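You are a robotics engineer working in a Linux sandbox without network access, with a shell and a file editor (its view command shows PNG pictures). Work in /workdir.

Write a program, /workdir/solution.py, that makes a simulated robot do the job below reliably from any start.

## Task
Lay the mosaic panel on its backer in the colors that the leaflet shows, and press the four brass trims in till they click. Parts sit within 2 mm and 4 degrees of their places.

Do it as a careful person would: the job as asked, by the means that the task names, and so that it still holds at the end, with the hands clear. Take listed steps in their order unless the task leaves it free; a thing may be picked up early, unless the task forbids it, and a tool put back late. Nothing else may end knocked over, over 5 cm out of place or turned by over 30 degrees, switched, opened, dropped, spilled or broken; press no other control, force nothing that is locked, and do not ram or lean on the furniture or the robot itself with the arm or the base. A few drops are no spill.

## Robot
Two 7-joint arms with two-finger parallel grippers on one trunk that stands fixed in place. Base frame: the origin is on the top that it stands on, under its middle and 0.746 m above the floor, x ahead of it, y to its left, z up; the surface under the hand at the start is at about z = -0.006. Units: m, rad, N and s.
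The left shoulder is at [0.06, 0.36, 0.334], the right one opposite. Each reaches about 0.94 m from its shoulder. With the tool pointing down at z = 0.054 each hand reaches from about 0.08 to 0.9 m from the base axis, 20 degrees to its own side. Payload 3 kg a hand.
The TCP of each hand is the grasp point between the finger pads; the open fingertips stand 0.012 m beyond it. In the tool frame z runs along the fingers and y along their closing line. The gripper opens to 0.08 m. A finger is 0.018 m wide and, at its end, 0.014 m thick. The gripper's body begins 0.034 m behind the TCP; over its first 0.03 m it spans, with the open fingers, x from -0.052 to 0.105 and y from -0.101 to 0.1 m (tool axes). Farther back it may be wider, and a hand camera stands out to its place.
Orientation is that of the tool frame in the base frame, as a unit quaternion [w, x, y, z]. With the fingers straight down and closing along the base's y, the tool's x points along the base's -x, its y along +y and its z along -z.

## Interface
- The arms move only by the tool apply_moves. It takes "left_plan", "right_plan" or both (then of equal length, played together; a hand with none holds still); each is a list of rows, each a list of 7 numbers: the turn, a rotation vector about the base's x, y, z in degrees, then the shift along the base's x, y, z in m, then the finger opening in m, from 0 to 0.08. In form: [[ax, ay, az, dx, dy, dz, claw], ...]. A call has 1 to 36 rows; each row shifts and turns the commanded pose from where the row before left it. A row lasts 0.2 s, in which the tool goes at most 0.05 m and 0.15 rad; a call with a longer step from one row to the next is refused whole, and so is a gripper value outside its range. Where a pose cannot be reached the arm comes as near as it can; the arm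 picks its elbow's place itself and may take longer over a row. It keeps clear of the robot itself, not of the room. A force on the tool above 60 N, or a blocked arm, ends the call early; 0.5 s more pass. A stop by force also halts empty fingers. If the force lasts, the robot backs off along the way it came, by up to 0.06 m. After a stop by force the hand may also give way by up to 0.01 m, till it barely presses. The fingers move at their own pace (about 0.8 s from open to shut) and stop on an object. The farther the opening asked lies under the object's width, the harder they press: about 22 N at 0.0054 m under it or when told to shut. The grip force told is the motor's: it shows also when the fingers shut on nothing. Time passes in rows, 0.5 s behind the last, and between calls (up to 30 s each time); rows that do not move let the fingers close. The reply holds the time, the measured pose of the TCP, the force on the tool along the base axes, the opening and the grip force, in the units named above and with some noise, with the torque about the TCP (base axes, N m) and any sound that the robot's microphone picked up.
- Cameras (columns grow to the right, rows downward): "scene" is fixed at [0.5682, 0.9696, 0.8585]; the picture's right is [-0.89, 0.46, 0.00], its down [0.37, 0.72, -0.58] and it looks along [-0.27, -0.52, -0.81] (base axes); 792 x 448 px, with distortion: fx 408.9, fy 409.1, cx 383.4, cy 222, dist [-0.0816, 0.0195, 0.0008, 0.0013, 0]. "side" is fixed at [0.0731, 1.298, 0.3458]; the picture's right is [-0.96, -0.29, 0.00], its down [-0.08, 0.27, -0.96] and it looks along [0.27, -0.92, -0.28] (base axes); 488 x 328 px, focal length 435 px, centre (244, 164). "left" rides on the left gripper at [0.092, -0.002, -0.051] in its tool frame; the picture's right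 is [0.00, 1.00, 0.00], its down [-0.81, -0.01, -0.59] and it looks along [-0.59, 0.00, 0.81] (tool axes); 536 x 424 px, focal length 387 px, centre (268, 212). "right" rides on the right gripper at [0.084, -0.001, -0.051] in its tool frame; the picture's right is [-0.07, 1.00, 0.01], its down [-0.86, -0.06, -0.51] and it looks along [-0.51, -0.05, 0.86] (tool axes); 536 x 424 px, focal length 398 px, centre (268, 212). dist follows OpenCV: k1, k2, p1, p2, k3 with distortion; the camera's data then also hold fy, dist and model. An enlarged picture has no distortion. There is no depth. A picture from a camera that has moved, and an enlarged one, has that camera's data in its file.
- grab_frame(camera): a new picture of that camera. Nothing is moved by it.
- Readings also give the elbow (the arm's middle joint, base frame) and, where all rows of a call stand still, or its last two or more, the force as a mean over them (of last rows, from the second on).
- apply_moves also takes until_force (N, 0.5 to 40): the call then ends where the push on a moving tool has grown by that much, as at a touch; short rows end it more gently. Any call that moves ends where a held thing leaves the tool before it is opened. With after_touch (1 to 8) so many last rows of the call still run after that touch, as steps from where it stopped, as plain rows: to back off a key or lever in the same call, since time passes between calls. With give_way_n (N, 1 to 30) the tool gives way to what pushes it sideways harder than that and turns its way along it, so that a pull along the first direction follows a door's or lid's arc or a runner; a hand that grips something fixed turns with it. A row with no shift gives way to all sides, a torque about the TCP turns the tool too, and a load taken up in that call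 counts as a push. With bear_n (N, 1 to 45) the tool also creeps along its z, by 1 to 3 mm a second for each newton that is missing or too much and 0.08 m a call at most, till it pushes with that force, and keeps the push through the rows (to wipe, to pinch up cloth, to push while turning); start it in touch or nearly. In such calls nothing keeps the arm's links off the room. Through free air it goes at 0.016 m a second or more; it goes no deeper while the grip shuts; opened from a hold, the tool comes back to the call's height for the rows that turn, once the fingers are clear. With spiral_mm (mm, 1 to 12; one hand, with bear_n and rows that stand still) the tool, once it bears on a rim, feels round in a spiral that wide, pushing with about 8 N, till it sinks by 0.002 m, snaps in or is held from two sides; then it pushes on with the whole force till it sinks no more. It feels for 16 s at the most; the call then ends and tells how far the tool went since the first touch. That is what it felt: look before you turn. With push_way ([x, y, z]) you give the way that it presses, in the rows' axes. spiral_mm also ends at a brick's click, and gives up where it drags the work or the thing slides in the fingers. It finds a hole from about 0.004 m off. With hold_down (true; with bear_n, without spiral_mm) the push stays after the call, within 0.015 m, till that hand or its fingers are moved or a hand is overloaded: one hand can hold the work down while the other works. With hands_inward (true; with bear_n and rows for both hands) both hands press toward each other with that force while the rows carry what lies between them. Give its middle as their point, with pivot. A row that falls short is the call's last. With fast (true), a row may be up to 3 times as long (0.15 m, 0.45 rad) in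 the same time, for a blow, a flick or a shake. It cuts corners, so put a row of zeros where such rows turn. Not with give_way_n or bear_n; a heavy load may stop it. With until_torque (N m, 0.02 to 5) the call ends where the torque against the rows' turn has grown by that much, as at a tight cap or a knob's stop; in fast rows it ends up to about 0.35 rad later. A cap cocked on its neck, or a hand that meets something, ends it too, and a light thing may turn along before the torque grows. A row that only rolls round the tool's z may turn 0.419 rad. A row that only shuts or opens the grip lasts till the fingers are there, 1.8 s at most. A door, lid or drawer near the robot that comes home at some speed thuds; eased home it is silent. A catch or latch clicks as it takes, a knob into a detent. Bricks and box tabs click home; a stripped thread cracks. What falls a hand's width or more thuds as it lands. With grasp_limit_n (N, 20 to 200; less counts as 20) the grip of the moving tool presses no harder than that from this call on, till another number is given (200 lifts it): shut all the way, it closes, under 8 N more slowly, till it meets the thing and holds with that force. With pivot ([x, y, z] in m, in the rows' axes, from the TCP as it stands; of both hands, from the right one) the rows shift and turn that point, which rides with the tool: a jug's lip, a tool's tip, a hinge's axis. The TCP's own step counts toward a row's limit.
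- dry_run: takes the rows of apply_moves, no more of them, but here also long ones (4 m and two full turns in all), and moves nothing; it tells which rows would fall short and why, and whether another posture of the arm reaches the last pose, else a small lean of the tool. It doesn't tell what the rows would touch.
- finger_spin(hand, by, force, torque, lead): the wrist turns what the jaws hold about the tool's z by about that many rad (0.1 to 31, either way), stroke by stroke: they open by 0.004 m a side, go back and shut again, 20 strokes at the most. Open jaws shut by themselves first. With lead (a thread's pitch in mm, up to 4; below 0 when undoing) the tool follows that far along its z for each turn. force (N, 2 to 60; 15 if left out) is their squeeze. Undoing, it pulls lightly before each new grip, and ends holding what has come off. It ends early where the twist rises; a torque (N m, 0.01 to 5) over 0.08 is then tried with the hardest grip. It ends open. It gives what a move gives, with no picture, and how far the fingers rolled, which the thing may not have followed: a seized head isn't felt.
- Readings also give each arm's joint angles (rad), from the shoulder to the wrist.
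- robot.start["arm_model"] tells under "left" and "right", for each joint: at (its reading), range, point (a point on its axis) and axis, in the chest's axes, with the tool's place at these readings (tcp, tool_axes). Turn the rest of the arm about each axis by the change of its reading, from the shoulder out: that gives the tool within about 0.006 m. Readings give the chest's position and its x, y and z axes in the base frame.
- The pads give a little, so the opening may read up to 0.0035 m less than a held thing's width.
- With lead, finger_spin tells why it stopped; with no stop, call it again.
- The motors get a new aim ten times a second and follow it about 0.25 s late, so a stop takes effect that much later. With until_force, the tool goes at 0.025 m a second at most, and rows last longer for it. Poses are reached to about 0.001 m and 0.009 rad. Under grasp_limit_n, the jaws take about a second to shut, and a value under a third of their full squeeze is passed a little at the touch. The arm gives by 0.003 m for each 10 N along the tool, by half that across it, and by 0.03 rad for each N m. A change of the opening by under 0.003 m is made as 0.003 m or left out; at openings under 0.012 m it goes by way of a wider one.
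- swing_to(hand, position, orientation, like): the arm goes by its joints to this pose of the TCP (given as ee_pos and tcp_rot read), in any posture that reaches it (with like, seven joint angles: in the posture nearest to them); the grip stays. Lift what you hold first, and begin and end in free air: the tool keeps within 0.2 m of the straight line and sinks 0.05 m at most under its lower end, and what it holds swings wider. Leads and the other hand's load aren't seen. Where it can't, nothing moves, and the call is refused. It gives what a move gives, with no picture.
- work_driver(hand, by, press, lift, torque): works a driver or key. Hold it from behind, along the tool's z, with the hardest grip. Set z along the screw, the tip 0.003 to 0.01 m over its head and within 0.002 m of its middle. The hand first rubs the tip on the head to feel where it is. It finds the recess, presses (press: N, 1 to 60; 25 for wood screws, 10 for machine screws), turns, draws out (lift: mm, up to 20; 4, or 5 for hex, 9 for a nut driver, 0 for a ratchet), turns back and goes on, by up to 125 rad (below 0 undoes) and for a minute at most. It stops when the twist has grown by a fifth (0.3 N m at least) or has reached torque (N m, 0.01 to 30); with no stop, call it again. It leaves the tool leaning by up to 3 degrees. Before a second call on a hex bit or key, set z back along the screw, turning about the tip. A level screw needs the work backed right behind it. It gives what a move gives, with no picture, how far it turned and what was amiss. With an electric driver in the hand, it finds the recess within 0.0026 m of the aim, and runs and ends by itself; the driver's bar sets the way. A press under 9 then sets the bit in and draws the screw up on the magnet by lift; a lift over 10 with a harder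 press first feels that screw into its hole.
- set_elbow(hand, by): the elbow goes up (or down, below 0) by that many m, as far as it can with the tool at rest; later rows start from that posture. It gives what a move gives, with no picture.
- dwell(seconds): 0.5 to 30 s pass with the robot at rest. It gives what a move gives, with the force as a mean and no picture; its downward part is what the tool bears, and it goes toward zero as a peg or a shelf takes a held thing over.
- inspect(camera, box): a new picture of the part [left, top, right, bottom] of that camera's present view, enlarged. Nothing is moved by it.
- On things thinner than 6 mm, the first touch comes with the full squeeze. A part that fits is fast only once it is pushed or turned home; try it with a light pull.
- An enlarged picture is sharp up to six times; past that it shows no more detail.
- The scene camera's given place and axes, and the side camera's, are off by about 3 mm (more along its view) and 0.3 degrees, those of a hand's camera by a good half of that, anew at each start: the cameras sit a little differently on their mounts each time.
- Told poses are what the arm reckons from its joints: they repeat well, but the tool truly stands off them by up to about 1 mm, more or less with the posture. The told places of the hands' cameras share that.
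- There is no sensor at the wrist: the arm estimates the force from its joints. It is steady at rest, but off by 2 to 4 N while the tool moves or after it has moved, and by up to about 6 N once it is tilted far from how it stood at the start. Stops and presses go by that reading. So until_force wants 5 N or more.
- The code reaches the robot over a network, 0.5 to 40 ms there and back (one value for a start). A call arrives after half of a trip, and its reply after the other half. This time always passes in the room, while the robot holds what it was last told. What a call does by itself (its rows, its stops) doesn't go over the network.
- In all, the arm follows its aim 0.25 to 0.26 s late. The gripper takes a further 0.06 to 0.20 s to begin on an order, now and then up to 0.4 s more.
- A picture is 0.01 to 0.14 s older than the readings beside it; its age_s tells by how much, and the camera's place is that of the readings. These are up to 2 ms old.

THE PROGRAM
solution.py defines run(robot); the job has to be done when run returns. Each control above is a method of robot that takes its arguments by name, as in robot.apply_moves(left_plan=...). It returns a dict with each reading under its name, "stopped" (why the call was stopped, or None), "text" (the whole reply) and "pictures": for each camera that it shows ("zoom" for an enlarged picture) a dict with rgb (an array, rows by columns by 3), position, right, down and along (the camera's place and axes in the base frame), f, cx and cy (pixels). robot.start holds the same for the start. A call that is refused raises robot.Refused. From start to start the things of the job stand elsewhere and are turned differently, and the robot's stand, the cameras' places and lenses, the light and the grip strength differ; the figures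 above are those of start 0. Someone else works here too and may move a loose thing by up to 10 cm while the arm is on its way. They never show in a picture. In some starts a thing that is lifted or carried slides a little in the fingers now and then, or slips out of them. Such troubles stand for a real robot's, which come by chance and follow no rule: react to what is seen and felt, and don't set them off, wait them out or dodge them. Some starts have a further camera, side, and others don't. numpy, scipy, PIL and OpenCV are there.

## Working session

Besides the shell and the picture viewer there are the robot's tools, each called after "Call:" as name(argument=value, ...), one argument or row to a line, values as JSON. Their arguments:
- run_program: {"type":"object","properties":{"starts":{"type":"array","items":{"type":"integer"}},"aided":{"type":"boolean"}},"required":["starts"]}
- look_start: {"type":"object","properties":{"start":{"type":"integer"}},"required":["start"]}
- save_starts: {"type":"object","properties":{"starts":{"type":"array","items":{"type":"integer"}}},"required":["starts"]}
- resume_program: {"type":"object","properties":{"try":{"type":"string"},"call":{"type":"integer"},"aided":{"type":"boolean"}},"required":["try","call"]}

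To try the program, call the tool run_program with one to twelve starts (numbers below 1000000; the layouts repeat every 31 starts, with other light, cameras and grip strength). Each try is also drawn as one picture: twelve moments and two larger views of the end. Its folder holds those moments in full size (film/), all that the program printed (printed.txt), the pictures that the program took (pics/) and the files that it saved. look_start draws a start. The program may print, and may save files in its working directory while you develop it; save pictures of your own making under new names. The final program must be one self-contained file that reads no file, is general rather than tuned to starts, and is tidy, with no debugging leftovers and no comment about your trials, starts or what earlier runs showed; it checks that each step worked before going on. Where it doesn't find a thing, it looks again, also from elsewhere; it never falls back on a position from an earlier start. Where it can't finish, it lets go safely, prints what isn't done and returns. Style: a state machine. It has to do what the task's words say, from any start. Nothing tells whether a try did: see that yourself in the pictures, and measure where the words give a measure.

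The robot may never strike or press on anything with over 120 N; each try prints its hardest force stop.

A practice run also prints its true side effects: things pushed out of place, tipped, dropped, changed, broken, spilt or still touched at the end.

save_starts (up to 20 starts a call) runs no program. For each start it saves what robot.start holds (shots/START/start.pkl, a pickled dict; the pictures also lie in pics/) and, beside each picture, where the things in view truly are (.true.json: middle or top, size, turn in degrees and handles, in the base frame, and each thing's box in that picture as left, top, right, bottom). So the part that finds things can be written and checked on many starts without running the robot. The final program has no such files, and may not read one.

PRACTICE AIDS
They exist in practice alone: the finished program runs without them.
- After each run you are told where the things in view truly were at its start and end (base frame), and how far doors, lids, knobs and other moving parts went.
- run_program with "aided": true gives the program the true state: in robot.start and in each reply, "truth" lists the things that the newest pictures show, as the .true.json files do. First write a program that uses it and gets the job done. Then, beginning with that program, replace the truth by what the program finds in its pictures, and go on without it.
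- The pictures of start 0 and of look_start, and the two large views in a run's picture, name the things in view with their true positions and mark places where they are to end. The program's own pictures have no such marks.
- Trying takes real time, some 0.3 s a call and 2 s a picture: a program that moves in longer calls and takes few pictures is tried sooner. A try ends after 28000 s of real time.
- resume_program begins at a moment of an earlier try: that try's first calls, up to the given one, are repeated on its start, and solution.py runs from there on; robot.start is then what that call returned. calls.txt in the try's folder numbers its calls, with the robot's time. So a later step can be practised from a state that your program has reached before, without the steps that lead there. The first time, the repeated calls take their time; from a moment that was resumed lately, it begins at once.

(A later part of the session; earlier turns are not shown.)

```bash
cd /workdir && cat src/h_job.py
```

```text
# --------------------------------------------------------------------------
# The job
# --------------------------------------------------------------------------

SIDEWAYS = np.radians([90, -90])
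STEEP = np.radians(-25)           # with this lean a hand's camera looks nearly straight down
GAUGE_VIEWS = ((90, 0, 0.24), (90, -25, 0.17), (180, 0, 0.26), (-90, 0, 0.16), (-90, -25, 0.27),
               (-135, 0, 0.3), (-110, 10, 0.24), (135, 0, 0.3))     # yaw, lean, distance
TILE_GRIP, TRIM_GRIP = 3.5 * MM, 4.5 * MM         # how far down its sides the fingers hold a part
MOST_SETBACKS, MOST_MOVES = 14, 40                # with no slot filled in between
MOST_TRIES = 5                                    # at a stray part that does not move


class Job:
    """The state machine. Each state is a method that returns the next state.

    clear > find > scout > gauge > survey > choose, and from there:
        pick > place > seat or latch > choose      lays a tile or a trim
        pick > put > choose, or drag > choose      makes room
        fish > put, or shove                       rescues a part that has fallen onto something
        fish > tip_over, or fish > hand_over > put rights a part that has fallen onto its side
        inspect > finish                           when all slots are filled
    A Setback in any state leads to let_go > regain > search > choose.
    """

    def __init__(self, robot):
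        self.robot, self.room = robot, Room()
        self.arms = left, right = [Arm(robot, name, self.room) for name in HANDS]
        left.other, right.other = right, left
        self.backer = self.bench = self.mat_tint = self.move = None
        self.slots, self.parts = [], []
        self.suspect = []                         # places where a missing part may lie
        self.rescued = []                         # places where a stray part was tackled
        self.slid = np.zeros(3)                   # how far the robot has slid the backer
        self.setbacks = self.moves = self.inspections = 0
        self.surveyed = False

    def run(self):
        state = self.clear
        while state:
            try:
                state = state()
            except (Setback, self.robot.Refused) as trouble:
                print(f"{state.__name__}: {trouble}")
                self.setbacks += 1
                state = self.let_go

    # Looking

    def look(self, point, distance, yaws, leans, arm=None, near=None):
        """A view of a point from the handiest of the given sides."""
        options = []
        for one, yaw, (rank, lean) in itertools.product([arm] if arm else self.arms, yaws, enumerate(leans)):
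            for q, strain in zip(*one.vantage(np.asarray(point, float), distance, yaw, lean)):
                way = np.abs(q - one.joints).max() if near is None else 4 * np.abs(q - near).max()
                options.append((strain + 0.3 * way + 0.6 * rank, one, q))
        if not options:
            raise OutOfReach("no camera can be brought there")
        _, arm, q = min(options, key=lambda option: option[0])
        arm.go(q)
        return arm.snap()

    def scan(self, ys):
        """Views from high above along the table; after each setback they are taken from a little elsewhere."""
        dx, dy = 0.04 * np.sin(2.4 * self.setbacks), 0.08 * np.sin(1.3 * self.setbacks)
        for arm in self.arms:
            arm.set_fingers(FULL_OPEN)
        for y in ys:
            with suppress(OutOfReach):
                yield self.look([0.3 + dx, y + dy, self.room.table], 0.46, SIDEWAYS, [STEEP, 0])

    def circle(self, point, distance):
        """Views of a point from three sides."""
        for arm in self.arms:
            arm.set_fingers(FULL_OPEN)
        for yaw in np.radians([75, 180, -75]) + 0.4 * np.sin(2.4 * self.setbacks):
            for far in (distance, distance + 0.07, 0.45):
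                with suppress(OutOfReach):
                    yield self.look(point, far, yaw + np.radians([0, -30, 30]), [STEEP / 4, -STEEP / 3, STEEP])
                    break

    def grey(self, view):
        """How the backer's grey looks in a view."""
        return mat_colour(view, self.backer) / self.mat_tint

    def sizes(self, kinds):
        return {kind: SIZES[kind] * self.backer.scale for kind in kinds}

    def open_slots(self):
        return [slot for slot in self.slots if not slot.filled]

    def laid(self):
        return [self.backer.seat(slot) for slot in self.slots if slot.filled]

    def planner(self):
        return Planner(self.arms, self.backer, self.laid(), self.parts, self.bench)

    def missing(self):
        """The kinds and colours of which fewer loose parts are known than are needed."""
        return list(Counter((slot.kind, slot.colour) for slot in self.open_slots())
                    - Counter((part.kind, part.colour) for part in self.parts))

    def track_backer(self, arm=None, least=0.72):
        """Look at the whole backer and bring its pose up to date. Gives the view."""
        view = self.look(self.backer.box.pose.pos, 0.36, ALL_ROUND, [STEEP, 0], arm)
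        for reach in (4 * MM, 12 * MM):
            backer, score = fit_backer(view, self.backer, self.slots, [], reach, (reach, FIXED, 8 * reach, FIXED))
            if score > least:
                self.backer = backer
                return view
        raise Setback("the backer is not where it was")

    def track_part(self, part, arm, near):
        """Look at a part from close by and bring its pose up to date."""
        box = part.box
        leans = [*np.roll([STEEP, 0], self.setbacks + (part.kind in TILES)), -STEEP]
        distance = 0.1 + 0.95 * box.size[0] + 0.025 * (self.setbacks % 4)
        view = self.look(box.pose.pos, distance, box.pose.yaw + ALL_ROUND, leans, arm, near)
        found = find_parts(view, {part.kind: box.size}, box.pose.pos - box.size[2] / 2 * UP, box.size[0] / 2 + 0.04,
                           self.grey(view), lambda other: np.linalg.norm(other.pose.pos - box.pose.pos) < 0.02, 0.45)
        if not found or colour_gap(found[0].tint, TINTS[part.colour]) > 0.35:
            raise Setback(f"the {part.colour} {part.kind} is not where it was")
        part.box = found[0].box
        return float(np.abs(part.box.pose.pos - box.pose.pos).max())

    # States: getting to know the table

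    def clear(self):
        """Lift both hands over the leaflet stands and take them aside."""
        for arm in self.arms:
            arm.rise(max(0.0, 0.36 - arm.pose.pos[2]))
        for arm in self.arms:
            arm.park()
        return self.find

    def find(self):
        """Search the table for the backer, outward from its last place or from the middle."""
        first = self.backer.pose.pos[1] if self.backer else 0.05
        scales = [self.backer.scale] if self.bench else np.arange(0.84, 1.17, 0.015)
        for view in self.scan(first + 0.14 * np.array([0, -1, 1, 2, 3, -2, -3, 4, -4, 5, -5])):
            if backer := find_backer(view, self.room.table, scales):
                self.backer = backer
                if self.bench:
                    self.track_backer(least=0.5)
                    return self.search
                self.mat_tint = mat_colour(view, backer) / view.usual_colour(backer.face())
                return self.scout
        raise Setback("the backer is nowhere to be seen")

    def scout(self):
        """See where the leaflet stands begin, and read the leaflet."""
        y = self.backer.pose.pos[1]
        views = list(self.scan(y + np.linspace(0.36, -0.36, 5)))
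        self.room.foot_y, self.room.foot_x = find_stands(views, self.backer)
        self.room.ends = find_ends(views, self.backer, self.room)
        readings = [rows for view in views for rows in read_leaflet(view)]
        for at in y + np.array([-0.2, -0.1, 0.1, 0.3, -0.4]):
            rows = max(readings, key=readings.count, default=None)
            if readings.count(rows) > 1:
                self.slots = make_slots(rows)
                return self.gauge
            readings += read_leaflet(self.look([self.room.foot(at), at, 0.05], 0.38, ALL_ROUND[3:6], [0]))
        raise Setback("the leaflet cannot be read")

    def gauge(self):
        """Measure the backer's size and height, and how the cameras truly sit on the hands."""
        first, second = sorted(self.arms, key=lambda arm: np.linalg.norm(arm.model.shoulder - self.backer.pose.pos))
        views = list(itertools.islice(self.gauge_views(first), 5))
        _, backer = calibrate(views, self.backer, (0.02, 0.02, 0.05, 0.03))
        crest = backer.to_world([0, ROW_PITCH / 2, PLATE[2] + RIB_HIGH])
        error = self.feel(first, crest, backer.pose.yaw + np.delete(ALL_ROUND, [0, 4]), 12 * MM)
        first.rise(0.04)
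        if abs(error) > 5 * MM:
            raise Setback("the backer is not at the height at which it was seen")
        first.mount, self.backer = calibrate(views, backer.changed([0, 0, error, 0, 0]), (0.02, 0.3 * MM, 0.05, 0.03))
        self.room.table = self.backer.pose.pos[2]
        views = list(itertools.islice(self.gauge_views(second), 5))
        if len(views) > 2:
            second.mount, _ = calibrate(views, self.backer, (0.7 * MM, 0.5 * MM, 0.003, 0.001))
        self.bench = Box(flat_pose(0.37, self.backer.pose.pos[1] + 0.03, self.room.table, 0), np.array([0.5, 0.8, 0]))
        return self.survey

    def gauge_views(self, arm):
        """One arm's views of the backer from many sides; where its middle is too far off, of its nearer end."""
        middle = self.backer.box.pose.pos
        nearer = np.array([0, np.sign(arm.model.shoulder[1] - middle[1]), 0])
        for yaw, lean, distance in GAUGE_VIEWS:
            for by in (0, 0.06, 0.12):
                with suppress(OutOfReach):
                    yield self.look(middle + by * nearer, distance, np.radians([yaw]), np.radians([lean]), arm)
                    break

    def feel(self, arm, point, yaws, depth):
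        """Touch down on a point with the shut fingers; gives how much higher than the point they stop."""
        poses = [tool_pose(point + TIP * UP, yaw) for yaw in yaws]
        q, strain = map(np.concatenate, zip(*(arm.postures([pose, pose.raised(HOVER)]) for pose in poses)))
        if not len(q):
            raise OutOfReach("the hand has no room there")
        arm.set_fingers(0)
        arm.go(q[np.argmin(strain + 0.3 * np.abs(q - arm.joints).max(1))])
        return arm.touch(point[2] - depth) - point[2]

    def survey(self):
        """Find a loose part on the table for each open slot."""
        slots, backer, table, y = self.open_slots(), self.backer, self.room.table, self.bench.pose.pos[1]
        sizes = self.sizes({slot.kind for slot in slots})

        def on_table(box):
            return (box.gap(backer.box) > -4 * MM and self.room.stand_gap(box) > -0.015
                    and self.room.inside(box.pose.pos) > -0.06)

        sightings = []
        for stations in (np.linspace(-0.39, 0.36, 6), np.linspace(0.44, -0.46, 7)):
            for view in self.scan(y + stations):
                sightings += find_parts(view, sizes, aim_point(view, table), 0.33, self.grey(view), on_table)
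            self.parts = merge_parts(sightings, slots)
            if not self.missing():
                break
        self.surveyed = True
        self.suspect = [*backer.to_world([[-0.06, 0, 0], [0.06, 0, 0]]),
                        *self.bench.pose.to_world([[x, dy, 0] for dy in (0.2, 0.36, -0.25, -0.4) for x in (0.04, -0.14)])]
        return self.search

    def search(self):
        """Look closely at the next suspect place for parts that are missing."""
        missing = self.missing()
        if not missing or not self.suspect:
            return self.choose
        place, sizes = np.append(self.suspect.pop(0)[:2], self.room.table), self.sizes(SIZES)
        radius = 0.1 + max(sizes[kind][0] for kind, _ in missing) / 2
        views = list(self.circle(place, 0.12 + radius))
        for kind, colour in missing if len(views) > 1 else []:
            seats = [self.backer.seat(slot) for slot in self.open_slots() if (slot.kind, slot.colour) == (kind, colour)]
            box, score = find_stray(views, list(map(self.grey, views)), sizes[kind], colour, place, radius,
                                    seats, self.may_lie)
            if score > 0.62:
                self.parts.append(fallen_part(kind, colour, box, self.room.table))
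        return self.search

    def may_lie(self, box, slack):
        """Whether a missing part can lie like this."""
        solids = [self.backer.box.shifted(-RIB_HIGH * UP), *self.laid(), *(part.box for part in self.parts)]
        return (self.room.stand_gap(box) > -0.015 and self.tries_at(box) < MOST_TRIES
                and can_rest(box, solids, self.room.table, slack))

    def tries_at(self, box):
        return sum(np.linalg.norm(place - box.pose.pos) < 5 * MM for place in self.rescued)

    def choose(self):
        """Decide on the next move: the leaflet's steps go in their order, then the backer goes back to its place."""
        planner = self.planner()
        slots = [slot for slot in self.open_slots() if slot.step == self.open_slots()[0].step]
        self.move, self.moves = None, self.moves + 1
        if self.moves > MOST_MOVES:
            return self.finish
        for part in self.parts:
            if part.stray:
                self.rescued.append(part.box.pose.pos)
                moves = itertools.cycle(filter(None, planner.rescues(part, slots)))
                self.move = next(itertools.islice(moves, self.tries_at(part.box) - 1, None), None)
                if not self.move:
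                    self.parts.remove(part)
                    raise Setback(f"the fallen {part.kind} is out of reach")
                return self.shove if self.move.drags else self.fish
        if slots and not self.surveyed and (self.missing() or self.setbacks > 1):
            return self.survey
        if slots:
            self.move = planner.next_move(slots)
        elif np.linalg.norm(self.slid) > 0.035:
            self.move = planner.first_step(lambda: planner.slides_by(-self.slid))
        else:
            return self.inspect
        return self.drag if self.move.drags else self.pick

    # States: moving things

    def pick(self):
        """Grip the chosen part and lift it."""
        move, arm, part = self.move, self.move.arm, self.move.part
        planned = part.box
        arm.set_fingers(grip_span(planned, move.grip) + 2 * PLAY)
        if self.track_part(part, arm, move.start) > 4 * MM:
            return self.choose
        box = part.box = min(half_turns(part.box), key=lambda way: abs(wrap(way.pose.yaw - planned.pose.yaw)))
        arm.aim((box.pose * move.grip).raised(HOVER - box.size[2]), move.start)
        floor = arm.touch(box.bottom - 6 * MM)
        if floor > box.bottom + 3 * MM + FINGER_WIDE / 2 * np.sin(move.grip.tilt):
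            raise Setback("something lies under the fingers")
        box = box.shifted((floor - box.bottom) * UP) if move.slot else box
        depth = TILE_GRIP if part.kind in TILES else TRIM_GRIP
        arm.rise_to(box.top - depth if move.slot else floor + 2 * MM)
        self.lift(box)
        self.check_grip()
        return self.place if move.slot else self.put

    def fish(self):
        """Grip a stray part as deeply as the things round it allow, and lift it."""
        move, arm, box = self.move, self.move.arm, self.move.part.box
        arm.set_fingers(grip_span(box, move.grip) + 3 * PLAY)
        arm.aim((box.pose * move.grip).raised(HOVER), move.start)
        if arm.sink(arm.tip - HOVER - (5 if move.tips else 9) * MM):
            arm.rise_to(arm.tip + 0.7 * MM)
        self.lift(box)
        if not arm.holds:
            raise Setback(f"the {move.part.kind} was not caught")
        return self.hand_over if move.then else self.tip_over if move.tips else self.put

    def hand_over(self):
        """Pass the held trim to the other hand."""
        give, take = self.move, self.move.then
        giver, taker, box = give.arm, take.arm, take.part.box
        giver.aim(give.goal.pose * giver.load.pose.inverse(), give.end)
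        self.check_grip()
        taker.set_fingers(0.035)
        taker.travel(taker.posture(box.pose * take.grip * flat_pose(0, 0, -0.05, 0), take.start))
        taker.advance(0.05 + 0.75 * box.size[2])
        taker.set_fingers(0)
        giver.release()
        giver.advance(-0.07)
        self.move, taker.load = take, Box(taker.pose.inverse() * box.pose, box.size)
        self.check_grip()
        return self.hand_over if take.then else self.put

    def tip_over(self):
        """Stand the held tile on its edge, lean it over and let it fall onto its face."""
        move, arm, goal = self.move, self.move.arm, self.move.goal
        arm.set_down(goal, move.end)
        arm.rise_to(arm.tip + 2 * MM)
        arm.roll(-TIPPING * goal.pose.rot[:, 0], goal.pose.to_world(goal.size * [0, 0.5, -0.5]))
        arm.release()
        arm.advance(-0.07)
        self.suspect = [goal.pose.pos]
        return self.search

    def lift(self, box):
        arm = self.move.arm
        arm.set_fingers(0)
        arm.load = Box(Pose(arm.pose.to_local(box.pose.pos) * [1, 0, 1], self.move.grip.rot.T), box.size)
        self.parts.remove(self.move.part)
        arm.rise(arm.passing_height + 6 * MM - box.bottom)

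    def check_grip(self):
        if not -4 * MM < self.move.arm.width - grip_span(self.move.goal, self.move.grip) < 1.5 * MM:
            raise Setback(f"the {self.move.part.kind} is not held as it should be")

    def put(self):
        """Set the held part down at its new place on the table."""
        move = self.move
        move.arm.set_down(move.goal, move.end)
        move.arm.release()
        move.arm.rise(0.05)
        if move.part.stray:
            self.suspect = [move.goal.pose.pos]
            return self.search
        self.parts.append(replace(move.part, box=move.goal))
        return self.choose

    def drag(self):
        """Slide a part or the backer over the mat under the fingertips."""
        move, part = self.move, self.move.part
        planned, goal = (part or self.backer).box.pose.pos, move.goal.pose.pos
        box = self.track(move.start)
        if np.linalg.norm(box.pose.pos - planned) > 4 * MM:
            return self.choose
        self.slide(box, min(30, (8 if part else 14) + 4 * self.setbacks))
        if part:
            part.box = move.goal
        else:
            self.backer = Backer(self.backer.pose.shifted(goal - box.pose.pos), self.backer.scale)
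            self.slid += goal - box.pose.pos
        for pushed in self.planner().blockers(part, [move.goal]):
            self.parts.remove(pushed)
            self.surveyed = False
        move.arm.set_fingers(FULL_OPEN)
        after = self.track(move.end).pose.pos
        self.slid += 0 if part else after - goal
        if np.linalg.norm(after - box.pose.pos) < 4 * MM:
            raise Setback("it would not slide")
        return self.choose

    def shove(self):
        """Slide a stray part into its seat, or else to where it may be easier to grip."""
        move = self.move
        self.parts.remove(move.part)
        self.slide(move.part.box.levelled(), 6)
        if move.slot:
            return self.seat if move.slot.kind in TILES else self.latch
        self.suspect = [move.goal.pose.pos]
        return self.regain

    def slide(self, box, force):
        move, arm = self.move, self.move.arm
        arm.set_fingers(move.opening)
        arm.aim((Pose(box.pose.pos, move.goal.pose.rot) * move.grip).raised(16 * MM), move.start)
        arm.touch(box.top - 8 * MM)
        jammed = arm.play(arm.rows() * 3 + arm.rows((move.goal.pose.pos - box.pose.pos) * [1, 1, 0], speed=0.035),
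                          bear_n=force)
        arm.rise(0.012 if move.slot else 0.05)
        if jammed:
            raise Setback("it would not slide")

    def track(self, near):
        """The box of the thing that is being moved, as it is seen now."""
        if self.move.part:
            self.track_part(self.move.part, self.move.arm, near)
        else:
            self.track_backer(self.move.arm)
        return (self.move.part or self.backer).box

    def place(self):
        """Bring the held part over its slot, line it up by sight and let it down."""
        move, arm, slot = self.move, self.move.arm, self.move.slot
        arm.bring(move.goal, move.end)
        view = arm.snap()
        self.check_grip()
        held, held_score = fit_held(view, Box(arm.pose * arm.load.pose, arm.load.size))
        if held_score < 0.4 or held.pose.tilt > 0.15:
            raise Setback(f"the {slot.kind} has shifted in the fingers")
        backer, score = locate_backer(view, self.backer, self.slots, [held.grown(MM)])
        if score < 0.7:
            raise Setback("the backer is not where it was")
        self.backer = Backer(flat_pose(*backer.pose.pos[:2], self.room.table, backer.pose.yaw), backer.scale)
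        seat = self.backer.seat(slot)
        level, droop = arm.tip - (held.bottom - seat.bottom), held.levelled().bottom - held.bottom
        arm.aim(tool_pose(arm.pose.pos + (seat.pose.pos - held.pose.pos) * [1, 1, 0],
                          arm.pose.yaw + wrap(seat.pose.yaw - arm.pose.yaw, np.pi)), arm.joints)
        lack = arm.touch(level - droop - 5 * MM) - level
        self.check_grip()
        if lack > (6.5 * MM if slot.kind in TILES else 3 * MM):
            raise Setback(f"the {slot.kind} does not go down into its place")
        if slot.kind in TILES:
            arm.rise_to(arm.tip + 1.2 * MM)
        arm.release()
        return self.seat if slot.kind in TILES else self.latch

    def seat(self):
        """Wipe over the tile, which pushes a raised edge in, and feel whether it lies flush."""
        arm, slot = self.move.arm, self.move.slot
        top = self.backer.seat(slot).top
        arm.rise_to(max(arm.tip, top + 1.3 * MM))
        arm.set_fingers(0)
        if arm.holds:
            raise Setback(f"the {slot} stands proud")
        arm.rise(4 * MM)
        if arm.touch(top - 4 * MM) > top + 1.5 * MM:
            raise Setback(f"the {slot} does not lie flush")
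        return self.done_with(slot)

    def latch(self):
        """Press on the trim, ever harder, till it has clicked. One that lies flush and stays silent is upside down."""
        arm, slot = self.move.arm, self.move.slot
        seat = self.backer.seat(slot)
        arm.rise(seat.top + 7 * MM - arm.tip)
        arm.set_fingers(0)
        flush = arm.touch(seat.top - 3.5 * MM) < seat.top + 0.9 * MM
        latched = sum(other.filled and other.kind not in TILES for other in self.slots)
        for _ in range(3):
            arm.press(12)
            if arm.clicks + arm.other.clicks > latched and arm.tip < seat.top + 1.4 * MM:
                return self.done_with(slot)
        if flush:
            self.parts.append(Part(slot.kind, seat, slot.colour, stray=True, upside_down=True))
        raise Setback(f"the {slot} has not clicked")

    def done_with(self, slot):
        slot.filled = True
        self.setbacks = self.moves = 0
        self.rescued.clear()
        self.move.arm.rise(0.045)
        return self.choose

    # States: ending

    def inspect(self):
        """Compare the finished panel with the leaflet from three sides; a slot that looks wrong is taken up again."""
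        self.track_backer()
        views = [(view, self.grey(view)) for view in self.circle(self.backer.box.pose.pos, 0.34)]
        for slot in self.slots:
            if slot.kind in TILES:
                colours = [(top_colour(view, self.backer.seat(slot)), grey) for view, grey in views]
                slot.filled = any(seen is not None and is_colour(seen / grey, slot.colour) for seen, grey in colours)
        self.inspections += 1
        self.suspect = [self.backer.seat(slot).pose.pos for slot in self.open_slots()]
        return self.search if self.suspect and self.inspections == 1 else self.finish

    def let_go(self):
        """After a setback: put down what is held and lift the hands."""
        for arm in self.arms:
            if arm.load and arm.holds:
                self.unload(arm)
            with suppress(Setback, self.robot.Refused):
                arm.release()
                arm.rise(max(0.0, self.room.table + 0.07 - arm.tip))
        move, self.move, self.surveyed = self.move, None, False
        if move and move.part in self.parts:
            self.parts.remove(move.part)
            self.suspect = [move.part.box.pose.pos]
        elif move:
            self.suspect = [move.arm.pose.pos]
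        if self.setbacks >= MOST_SETBACKS:
            return self.finish
        return self.regain if self.bench else self.find

    def unload(self, arm):
        """Bring a held part down on a free spot or, if none can be reached, on whatever lies under it."""
        for goal, like in itertools.islice(self.planner().resting_places(arm), 0, 60, 15):
            with suppress(Setback, self.robot.Refused):
                arm.rise(max(0.0, arm.passing_height + 0.02 - arm.tip))
                if arm.holds:
                    arm.set_down(goal, like)
                return
        with suppress(Setback, self.robot.Refused):
            arm.roll(np.cross(UP, arm.pose.rot[:, 2]), arm.pose.pos)
            arm.sink(self.room.table)

    def regain(self):
        """See whether the backer is still in its place."""
        try:
            self.track_backer()
        except Setback:
            self.setbacks += 1
            return self.find if self.setbacks < MOST_SETBACKS else self.finish
        return self.search

    def finish(self):
        for arm in self.arms:
            with suppress(Setback, self.robot.Refused):
                arm.park()
        if self.inspections and not self.open_slots():
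            print("The mosaic is laid and all four trims have clicked.")
        else:
            print("Not done:", ", ".join(map(str, self.open_slots())) or "the last check" if self.slots else "the panel")


def run(robot):
    Job(robot).run()
```

```bash
cd /workdir && cat src/g_plan.py src/d_kit.py
```

```text
# --------------------------------------------------------------------------
# Planning: which part goes in next, and what has to be moved for it
# --------------------------------------------------------------------------

SPACING = 24 * MM                 # round a part that is put down
LEANS = np.radians([0, -20, 18, -28])
ALL_ROUND = np.radians(np.arange(0, 360, 45))
TIPPING = np.radians(29)          # a tile that leans this far on its edge falls onto its face


@dataclass(frozen=True, eq=False)
class Move:
    """An arm takes a part to a goal on the table or in a slot, or drags a part or (with no part) the backer."""
    arm: Arm
    part: Part | None
    grip: Pose                    # the tool in the frame of the thing's box
    goal: Box
    start: np.ndarray             # the posture over the thing
    end: np.ndarray               # the posture over the goal
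    cost: float
    slot: Slot | None = None
    drags: bool = False
    opening: float = 0.0          # of the fingers while they drag
    tips: bool = False            # the part is tipped over at the goal
    then: "Move | None" = None    # the other arm takes the part over at the goal


def grip_pose(box, yaw, lean=0.0, along=0.0, side=0):
    """The tool in a box's frame, with the fingertips at the box's top. With a side, only one open finger is there."""
    tips = tool_pose([along, 0, (box.size[2] + FINGER_WIDE * abs(np.sin(lean))) / 2], yaw, lean)
    return tips.nudged([0, 0, 0, -0.09 * side, 0, 0]) * flat_pose(0, side * (FULL_OPEN + FINGER_THICK) / 2, -TIP, 0)


def square_grips(box, along=0.0):
    return [grip_pose(box, yaw, along=along) for yaw in (0, np.pi)]


def grip_span(box, grip):
    return float(np.abs(grip.rot[:, 1]) @ box.size)


def finger_room(box, grip):
    """The patch of table that the open fingers need."""
    size = np.array([FINGER_WIDE + 0.04 * np.sin(grip.tilt), grip_span(box, grip) + 2 * (PLAY + FINGER_THICK), 0])
    return Box(box.pose * flat_pose(*grip.pos, grip.yaw), size).grown(1.5 * MM)


def half_turns(box):
    return [box, Box(box.pose * flat_pose(0, 0, 0, np.pi), box.size)]


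def sweep(box, goal):
    way = goal.pose.pos - box.pose.pos
    count = int(np.linalg.norm(way) / 0.01) + 1
    return [box.shifted(way * step / count) for step in range(1, count + 1)]


def meets(box, others, margin=0.0):
    return any(box.gap(other) < margin for other in others
               if math.dist(box.pose.pos[:2], other.pose.pos[:2]) < box.radius + other.radius + 2 * margin)


def easiest(moves):
    return min(filter(None, moves), key=lambda move: move.cost, default=None)


class Planner:
    """Finds the next move for the things as they lie now."""

    def __init__(self, arms, backer, laid, parts, bench):
        self.arms, self.backer, self.laid, self.parts, self.bench = arms, backer, laid, parts, bench
        self.room = arms[0].room
        self.known = {}

    def reach(self, arm, tool):
        """The postures from which an arm can come down to a pose, and their strain."""
        key = (arm, *np.round(tool.pos, 3), *np.round(tool.rot, 2).flat)
            self.known[key] = arm.postures([tool.raised(-4 * MM), tool.raised(HOVER)], MM)

    def can_grip(self, arm, box):
        return any(len(self.reach(arm, way.pose * grip_pose(box, 0))[0]) for way in half_turns(box))

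    def layers(self, slot, backer):
        """The arms that can lay a part into the slot."""
        return [arm for arm in self.arms if self.can_grip(arm, backer.seat(slot))]

    def link(self, arm, part, grip, goal, **more):
        """The move that brings a part or the backer to a goal in the easiest postures, or None."""
        pose = (part or self.backer).box.pose
        starts, start_strain = self.reach(arm, (Pose(pose.pos, goal.pose.rot) if more.get("drags") else pose) * grip)
        ends, end_strain = self.reach(arm, goal.pose * grip) if len(starts) else (starts, start_strain)
        if not len(ends):
            return None
        apart = np.abs(starts[:, None] - ends).max(2)
        cost = (start_strain + 0.2 * np.abs(starts - arm.joints).max(1))[:, None] + end_strain + 0.6 * apart
        i, j = np.unravel_index(cost.argmin(), cost.shape)
        if more.get("drags") and apart[i, j] > 0.9:
            return None
        return Move(arm, part, grip, goal, starts[i], ends[j], cost[i, j], **more)

    def links(self, arms, part, grips, goals, **more):
        return filter(None, (self.link(arm, part, grip, goal, **more)
                             for goal in goals for arm in arms for grip in grips))

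    def best(self, part, grips, goals, **more):
        return easiest(self.links(self.arms, part, grips, goals, **more))

    def others(self, part):
        return [self.backer.box] + [other.box for other in self.parts if other is not part]

    def next_move(self, slots):
        """The next move toward filling one of these slots."""
        ready = [slot for slot in slots if self.layers(slot, self.backer)]
        if not ready:
            return self.first_step(lambda: self.slides(slots))
        pairs = [(part, slot) for slot in ready for part in self.parts if part.fits(slot)]
        if not pairs:
            raise Setback(f"no {ready[0]} is to be seen")
        moves = [self.best(part, square_grips(part.box), half_turns(self.backer.seat(slot)), slot=slot)
                 for part, slot in pairs if not meets(finger_room(part.box, grip_pose(part.box, 0)), self.others(part))]
        return easiest(moves) or self.first_step(
            lambda: (way for part, slot in pairs for way in self.shifts(part, self.layers(slot, self.backer), [])))

    # Parts that have fallen onto other things

    def hold(self, part, grip):
        """How far the open fingers get down beside a part, from its top."""
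        solids = self.others(part) + self.laid
        pads = finger_boxes(part.box.pose * grip, grip_span(part.box, grip) + 2 * PLAY)[:2]
        return min(pad.bottom - max([self.room.table] + [box.top for box in solids if box.gap(pad) < PLAY])
                   for pad in pads)

    def rescues(self, part, slots):
        """What can be done with a stray part, the best first: nudge it home, right it, lift it off, or shove it."""
        box, flat = part.box, part.box.levelled()
        if part.upside_down:
            yield easiest(self.hand_overs(part, 2))
        for slot in filter(part.fits, slots):
            for seat in half_turns(self.backer.seat(slot)):
                if np.abs(seat.corners() - box.corners()).max() < 5.5 * MM and not (part.on_side or part.upside_down):
                    yield self.press_on(part, seat, slot)
        if part.on_side and box.bottom < self.room.table + MM:
            yield easiest(itertools.islice(self.tippings(part), 12) if part.kind in TILES else self.hand_overs(part, 1))
        lifts = (move for hold in (5, 3, 1.8) for move, _ in self.carries(part, self.arms, [], hold * MM))
        yield next(lifts, None)
        ways = 14 * MM * np.vstack([flat.pose.rot.T[:2], -flat.pose.rot.T[:2]])
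        for way in sorted(ways, key=lambda way: way @ box.pose.rot[:, 2]):
            yield self.press_on(part, flat.shifted(way))

    def tippings(self, part):
        """Moves that stand a tile where the hand has room to tip it over, toward the y of the goal."""
        tall = [box for box in self.others(part) if box.top > self.room.table + 12 * MM]
        for spot in self.spots(part, [], part.box.size):
            for goal in half_turns(spot):
                if meets(Box(goal.pose * flat_pose(0, 0.1, 0, 0), np.array([0.09, 0.08, 0])), tall):
                    continue
                for move in self.links(self.arms, part, square_grips(part.box), [goal], tips=True):
                    tipped = (goal.pose.nudged([0, 0.02, 0, -TIPPING, 0, 0]) * move.grip).raised(HOVER)
                    with suppress(OutOfReach):
                        move.arm.posture(tipped, move.end)
                        yield move

    def hand_overs(self, trim, count):
        """Moves that roll a trim by quarter turns: one hand holds it up, the other takes it by its other two faces."""
        meeting = 0.3, np.clip(self.bench.pose.pos[1], -0.16, 0.16), self.room.table + 0.14
        spots = itertools.islice(self.spots(trim, [], SIZES[trim.kind] * self.backer.scale), 0, 90, 9)
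        goals = [way for spot in spots for way in half_turns(spot)]

        def passes(arms, part, along, side, left):
            grips = [grip for grip in square_grips(part.box, along) if self.hold(part, grip) > 5 * MM]
            if not left:
                yield from self.links(arms, part, grips, goals)
                return
            ways = [flat_pose(*meeting, heading).nudged([0, 0, 0, side * np.pi / 4, 0, 0]) for heading in ALL_ROUND]
            for give in self.links(arms, part, grips, [Box(way, part.box.size) for way in ways]):
                takes = passes([give.arm.other], replace(part, box=give.goal.rolled(-side)), -along, side, left - 1)
                if take := easiest(take for take in takes if take.arm.clearance(take.start, give.end)[0] > 0):
                    yield replace(give, then=take, cost=give.cost + take.cost)

        for along, side in itertools.product((-0.042, 0.042), (-1, 1)):
            yield from passes(self.arms, trim, along, side, count)

    # Making room. A way is a move with the patches of table that have to be free for it.

    def first_step(self, ways):
        """The first move of the least blocked way. As a last resort, what is dragged pushes the blockers along."""
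        for spare in range(5):
            if move := self.unblock(ways(), spare, [], []):
                return move
        for move, _ in ways():
            if move.drags:
                return move
        raise Setback("there is no room to get at the next part or its place")

    def blockers(self, part, patches):
        return tuple(other for other in self.parts if other is not part and meets(other.box, patches))

    def unblock(self, ways, spare, keep_free, waiting):
        """The first move of the first of the ways for which no more than spare other parts have to be moved."""
        tried = set()
        for move, patches in ways:
            blockers = self.blockers(move.part, patches)
            if not blockers:
                return move
            if len(blockers) <= spare and blockers not in tried and not set(blockers) & set(waiting):
                tried.add(blockers)
                steps = [self.unblock(self.shifts(part, self.arms, keep_free + patches), spare - len(blockers),
                                      keep_free + patches, [*waiting, move.part]) for part in blockers]
                if all(steps):
                    return steps[0]
        return None

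    def shifts(self, part, takers, keep_free):
        """Ways to bring a part to where one of the takers can grip it squarely."""
        yield from self.carries(part, takers, keep_free)
        yield from self.drags(part, takers, keep_free)
        for crowd in (1, 2):
            yield from itertools.islice(self.carries(part, takers, keep_free, crowd=crowd), 3)

    def spots(self, part, keep_free, size, crowd=0):
        """Places on the table for a part, as boxes of that size, the nearest first; crowd other parts lie there now."""
        points = grid(self.bench.pose, *self.bench.size[:2] / 2, 0.02).reshape(-1, 3)
        fixed = [self.backer.box] + [Box(flat_pose(*arm.model.shoulder, 0), np.full(3, 0.17)) for arm in self.arms]
        for point in sorted(points, key=lambda point: np.linalg.norm(point - part.box.pose.pos)):
            for yaw in (0, np.pi / 2):
                box = Box(Pose(point + size[2] / 2 * UP, turn_z(self.backer.pose.yaw + yaw)), size)
                inside = np.abs(self.bench.pose.to_local(box.corners()))[:, :2] < self.bench.size[:2] / 2
                if (inside.all() and self.room.stand_gap(box) > 0.05 and self.room.inside(box.corners()).min() > 0.08
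                        and not meets(box, fixed, SPACING) and not meets(box, keep_free, 6 * MM)
                        and len(self.blockers(part, [box.grown(SPACING)])) == crowd):
                    yield box

    def resting_places(self, arm):
        """Free spots where an arm can lay down what it holds, each with the posture over it."""
        held = Part("", Box(arm.pose * arm.load.pose, arm.load.size))
        for spot in self.spots(held, [], held.box.size):
            for goal in half_turns(spot):
                for q in arm.postures([(goal.pose * arm.load.pose.inverse()).raised(by) for by in (0, HOVER)])[0][:1]:
                    yield goal, q

    def carries(self, part, takers, keep_free, hold=0.0, crowd=0):
        box = part.box
        alongs = np.array([0, 0.5, -0.5, 1, -1]) * (box.size[0] / 2 - 0.012)
        spots = None
        for lean, along in itertools.product(LEANS, alongs):
            by_the_ends = along == 0 and box.size[0] + 2 * PLAY < FULL_OPEN
            for yaw in (0, np.pi / 2) if by_the_ends else (0,):
                grips = [grip_pose(box, way, lean, along) for way in (yaw, yaw + np.pi)]
                patches = [finger_room(box, grip) for grip in grips]
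                hindered = self.hold(part, grips[0]) < hold if part.stray else meets(self.backer.box, patches)
                if hindered or not self.best(part, grips, [box]):
                    continue
                spots = spots or list(self.spots(part, keep_free, box.size, crowd))
                moves = (self.best(part, grips, half_turns(spot)) for spot in spots
                         if any(self.can_grip(arm, spot) for arm in takers))
                if move := easiest(itertools.islice(filter(None, moves), 8)):
                    yield move, [*patches, move.goal.grown(SPACING)]

    def press_on(self, part, goal, slot=None):
        """The move that drags a part or the backer to a goal under the fingertips, or None."""
        for side, along, lean in itertools.product((0, 1, -1), (0, 0.3, -0.3), LEANS) if part else [(0, 0, 0)]:
            grips = [grip_pose(goal, yaw, lean, along * goal.size[0], side) for yaw in ALL_ROUND]
            if move := self.best(part, grips, [goal], slot=slot, drags=True, opening=abs(side) * FULL_OPEN):
                return move
        return None

    def drags(self, part, takers, keep_free):
        box = part.box
        outside = max(0.0, self.bench.gap(Box(box.pose, 0 * UP)))
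        for distance, heading in itertools.product((0.012, 0.025, 0.04, 0.06, 0.09, 0.12, 0.16, 0.2), ALL_ROUND):
            goal = box.shifted(distance * turn_z(box.pose.yaw + heading)[:, 0])
            patches = [*sweep(box, goal), finger_room(goal, grip_pose(goal, 0)).grown(4 * MM)]
            if (meets(self.backer.box, patches, 2 * MM) or meets(goal, keep_free, 6 * MM)
                    or self.room.stand_gap(goal) < 0.02 or self.bench.gap(Box(goal.pose, 0 * UP)) > outside):
                continue
            arms = takers if any(self.can_grip(arm, box) for arm in takers) else self.arms
            if any(self.can_grip(arm, goal) for arm in arms) and (move := self.press_on(part, goal)):
                yield move, patches

    def slides(self, slots):
        """Ways to slide the backer so that the hand has room over the slots: over all, else over one."""
        ways = sorted(itertools.product(np.arange(-7, 8) * 0.01, np.arange(-3, 4) * 0.02, [0]), key=np.linalg.norm)
        for enough, way in itertools.product((all, any), np.array(ways[1:])):
            stops = [Backer(self.backer.pose.shifted(way * (1 + more / np.linalg.norm(way))), self.backer.scale)
                     for more in (0, 5 * MM)]
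            goal = stops[1].box
            if (self.room.stand_gap(goal) > min(5 * MM, self.room.stand_gap(self.backer.box))
                    and enough(all(self.layers(slot, stop) for stop in stops) for slot in slots)
                    and (move := self.press_on(None, goal))):
                yield move, [patch.grown(2 * MM) for patch in sweep(self.backer.box, goal)]

    def slides_by(self, way):
        """Ways to slide the backer by most of a way."""
        for share in (0.85, 0.7, 0.5, 0.3):
            goal = self.backer.box.shifted(share * way)
            if self.room.stand_gap(goal) > 5 * MM and (move := self.press_on(None, goal)):
                yield move, []


# --------------------------------------------------------------------------
# The kit. These are its proportions; its scale is measured on the backer.
# The backer's frame lies under its middle: x runs along the rows, y away from the red mark.
# --------------------------------------------------------------------------

SIZES = {"short tile": (48, 23, 10), "medium tile": (73, 23, 10), "long tile": (98, 23, 10),
         "short trim": (131, 12, 16), "long trim": (259, 12, 16)}
SIZES = {kind: np.array(size) * MM for kind, size in SIZES.items()}
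TILES = [kind for kind in SIZES if kind.endswith("tile")]
PLATE = np.array([275, 179, 12]) * MM
FIELD = np.array([231, 135]) * MM                 # the area of the tiles' pockets
ROWS, ROW_PITCH, CHANNEL, JOINT = 5, 27 * MM, 16 * MM, 4 * MM
RIB_THICK, RIB_CREST, RIB_WALL, RIB_HIGH = 3 * MM, 0.4 * MM, 1.6 * MM, 4 * MM
BEVEL, MARK = 0.5 * MM, 84 * MM

# Red, green and blue of the parts as shares of the backer's grey, and of the leaflet's inks as shares of its paper.
TINTS = {"white": (1.5, 1.5, 1.5), "black": (0.6, 0.6, 0.62), "brown": (0.97, 0.76, 0.65),
         "green": (0.7, 0.95, 0.73), "brass": (1.35, 1.1, 0.48)}
INKS = {"white": (0.92, 0.91, 0.86), "black": (0.22, 0.22, 0.23), "brown": (0.46, 0.28, 0.2),
        "green": (0.23, 0.43, 0.23)}


@dataclass(eq=False)
class Slot:
    """A place on the backer and what belongs in it."""
    kind: str
    colour: str
    x: float
    y: float
    yaw: float
    step: int
    filled: bool = False

    def __str__(self):
        return f"{self.colour} {self.kind} of step {self.step}"

    @property
    def box(self):
        """Its part as it is to lie, in the backer's frame."""
        return Box(flat_pose(self.x, self.y, PLATE[2] + SIZES[self.kind][2] / 2, self.yaw), SIZES[self.kind])


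@dataclass(eq=False)
class Part:
    """A loose tile or trim."""
    kind: str
    box: Box
    colour: str = ""
    stray: bool = False           # it lies on its side, or on something other than the table
    upside_down: bool = False
    tint: np.ndarray | None = None
    score: float = 0.0            # how clearly it was seen

    @property
    def on_side(self):
        return self.box.size.argmin() != SIZES[self.kind].argmin()

    def fits(self, slot):
        return (self.kind, self.colour) == (slot.kind, slot.colour)


@dataclass(frozen=True, eq=False)
class Backer:
    pose: Pose
    scale: float

    @property
    def box(self):
        size = (PLATE + RIB_HIGH * UP) * self.scale
        return Box(self.pose * flat_pose(0, 0, size[2] / 2, 0), size)

    def to_world(self, points):
        return self.pose.to_world(np.multiply(points, self.scale))

    def changed(self, by):
        """Shifted by by[:3] in its own axes, turned by by[3] and grown by the share by[4]."""
        return Backer(self.pose * flat_pose(*by[:4]), self.scale * (1 + by[4]))

    def face(self):
        """Points that cover the top of the plate."""
        return self.to_world(grid(flat_pose(0, 0, PLATE[2], 0), *PLATE[:2] / 2 - MM, 4 * MM))

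    def ring(self, outside):
        """Points round the plate, that far outside it."""
        corners = (PLATE / 2 + outside) * [[1, 1, 0], [-1, 1, 0], [-1, -1, 0], [1, -1, 0]]
        return self.to_world(np.linspace(corners, np.roll(corners, 1, 0), 30) + PLATE[2] * UP)

    def seat(self, slot):
        """The slot's part as it is to lie."""
        box = slot.box
        return Box(self.pose * Pose(box.pose.pos * self.scale, box.pose.rot), box.size * self.scale)


def make_slots(rows):
    """The leaflet's steps: the rows from the far one to the red mark, the short trims, the long trims."""
    slots = []
    for number, row in enumerate(rows):
        x = -FIELD[0] / 2
        for kind, colour in row:
            pitch = SIZES[kind][0] + JOINT
            slots.append(Slot(kind, colour, x + pitch / 2, (ROWS // 2 - number) * ROW_PITCH, 0.0, number + 2))
            x += pitch
    x, y = (FIELD + CHANNEL) / 2
    slots += [Slot("short trim", "brass", side * x, 0.0, np.pi / 2, ROWS + 2) for side in (-1, 1)]
    slots += [Slot("long trim", "brass", 0.0, side * y, 0.0, ROWS + 3) for side in (-1, 1)]
    return slots


def rib_lines(slots):
    """The middle lines of the ribs, as pairs of (x, y) in the backer's frame."""
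    x, y = FIELD / 2
    out_x, out_y = FIELD / 2 + CHANNEL
    lines = [((-x, at), (x, at)) for at in np.linspace(-y, y, ROWS + 1)]
    for side in (-1, 1):
        lines += [((-out_x, side * out_y), (out_x, side * out_y)),
                  ((side * x, -y), (side * x, y)), ((side * out_x, -y), (side * out_x, y))]
    for slot in slots:
        end = slot.x + (SIZES[slot.kind][0] + JOINT) / 2
        if slot.kind in TILES and end < x - JOINT:
            lines.append(((end, slot.y - ROW_PITCH / 2), (end, slot.y + ROW_PITCH / 2)))
    return np.array(lines)
```

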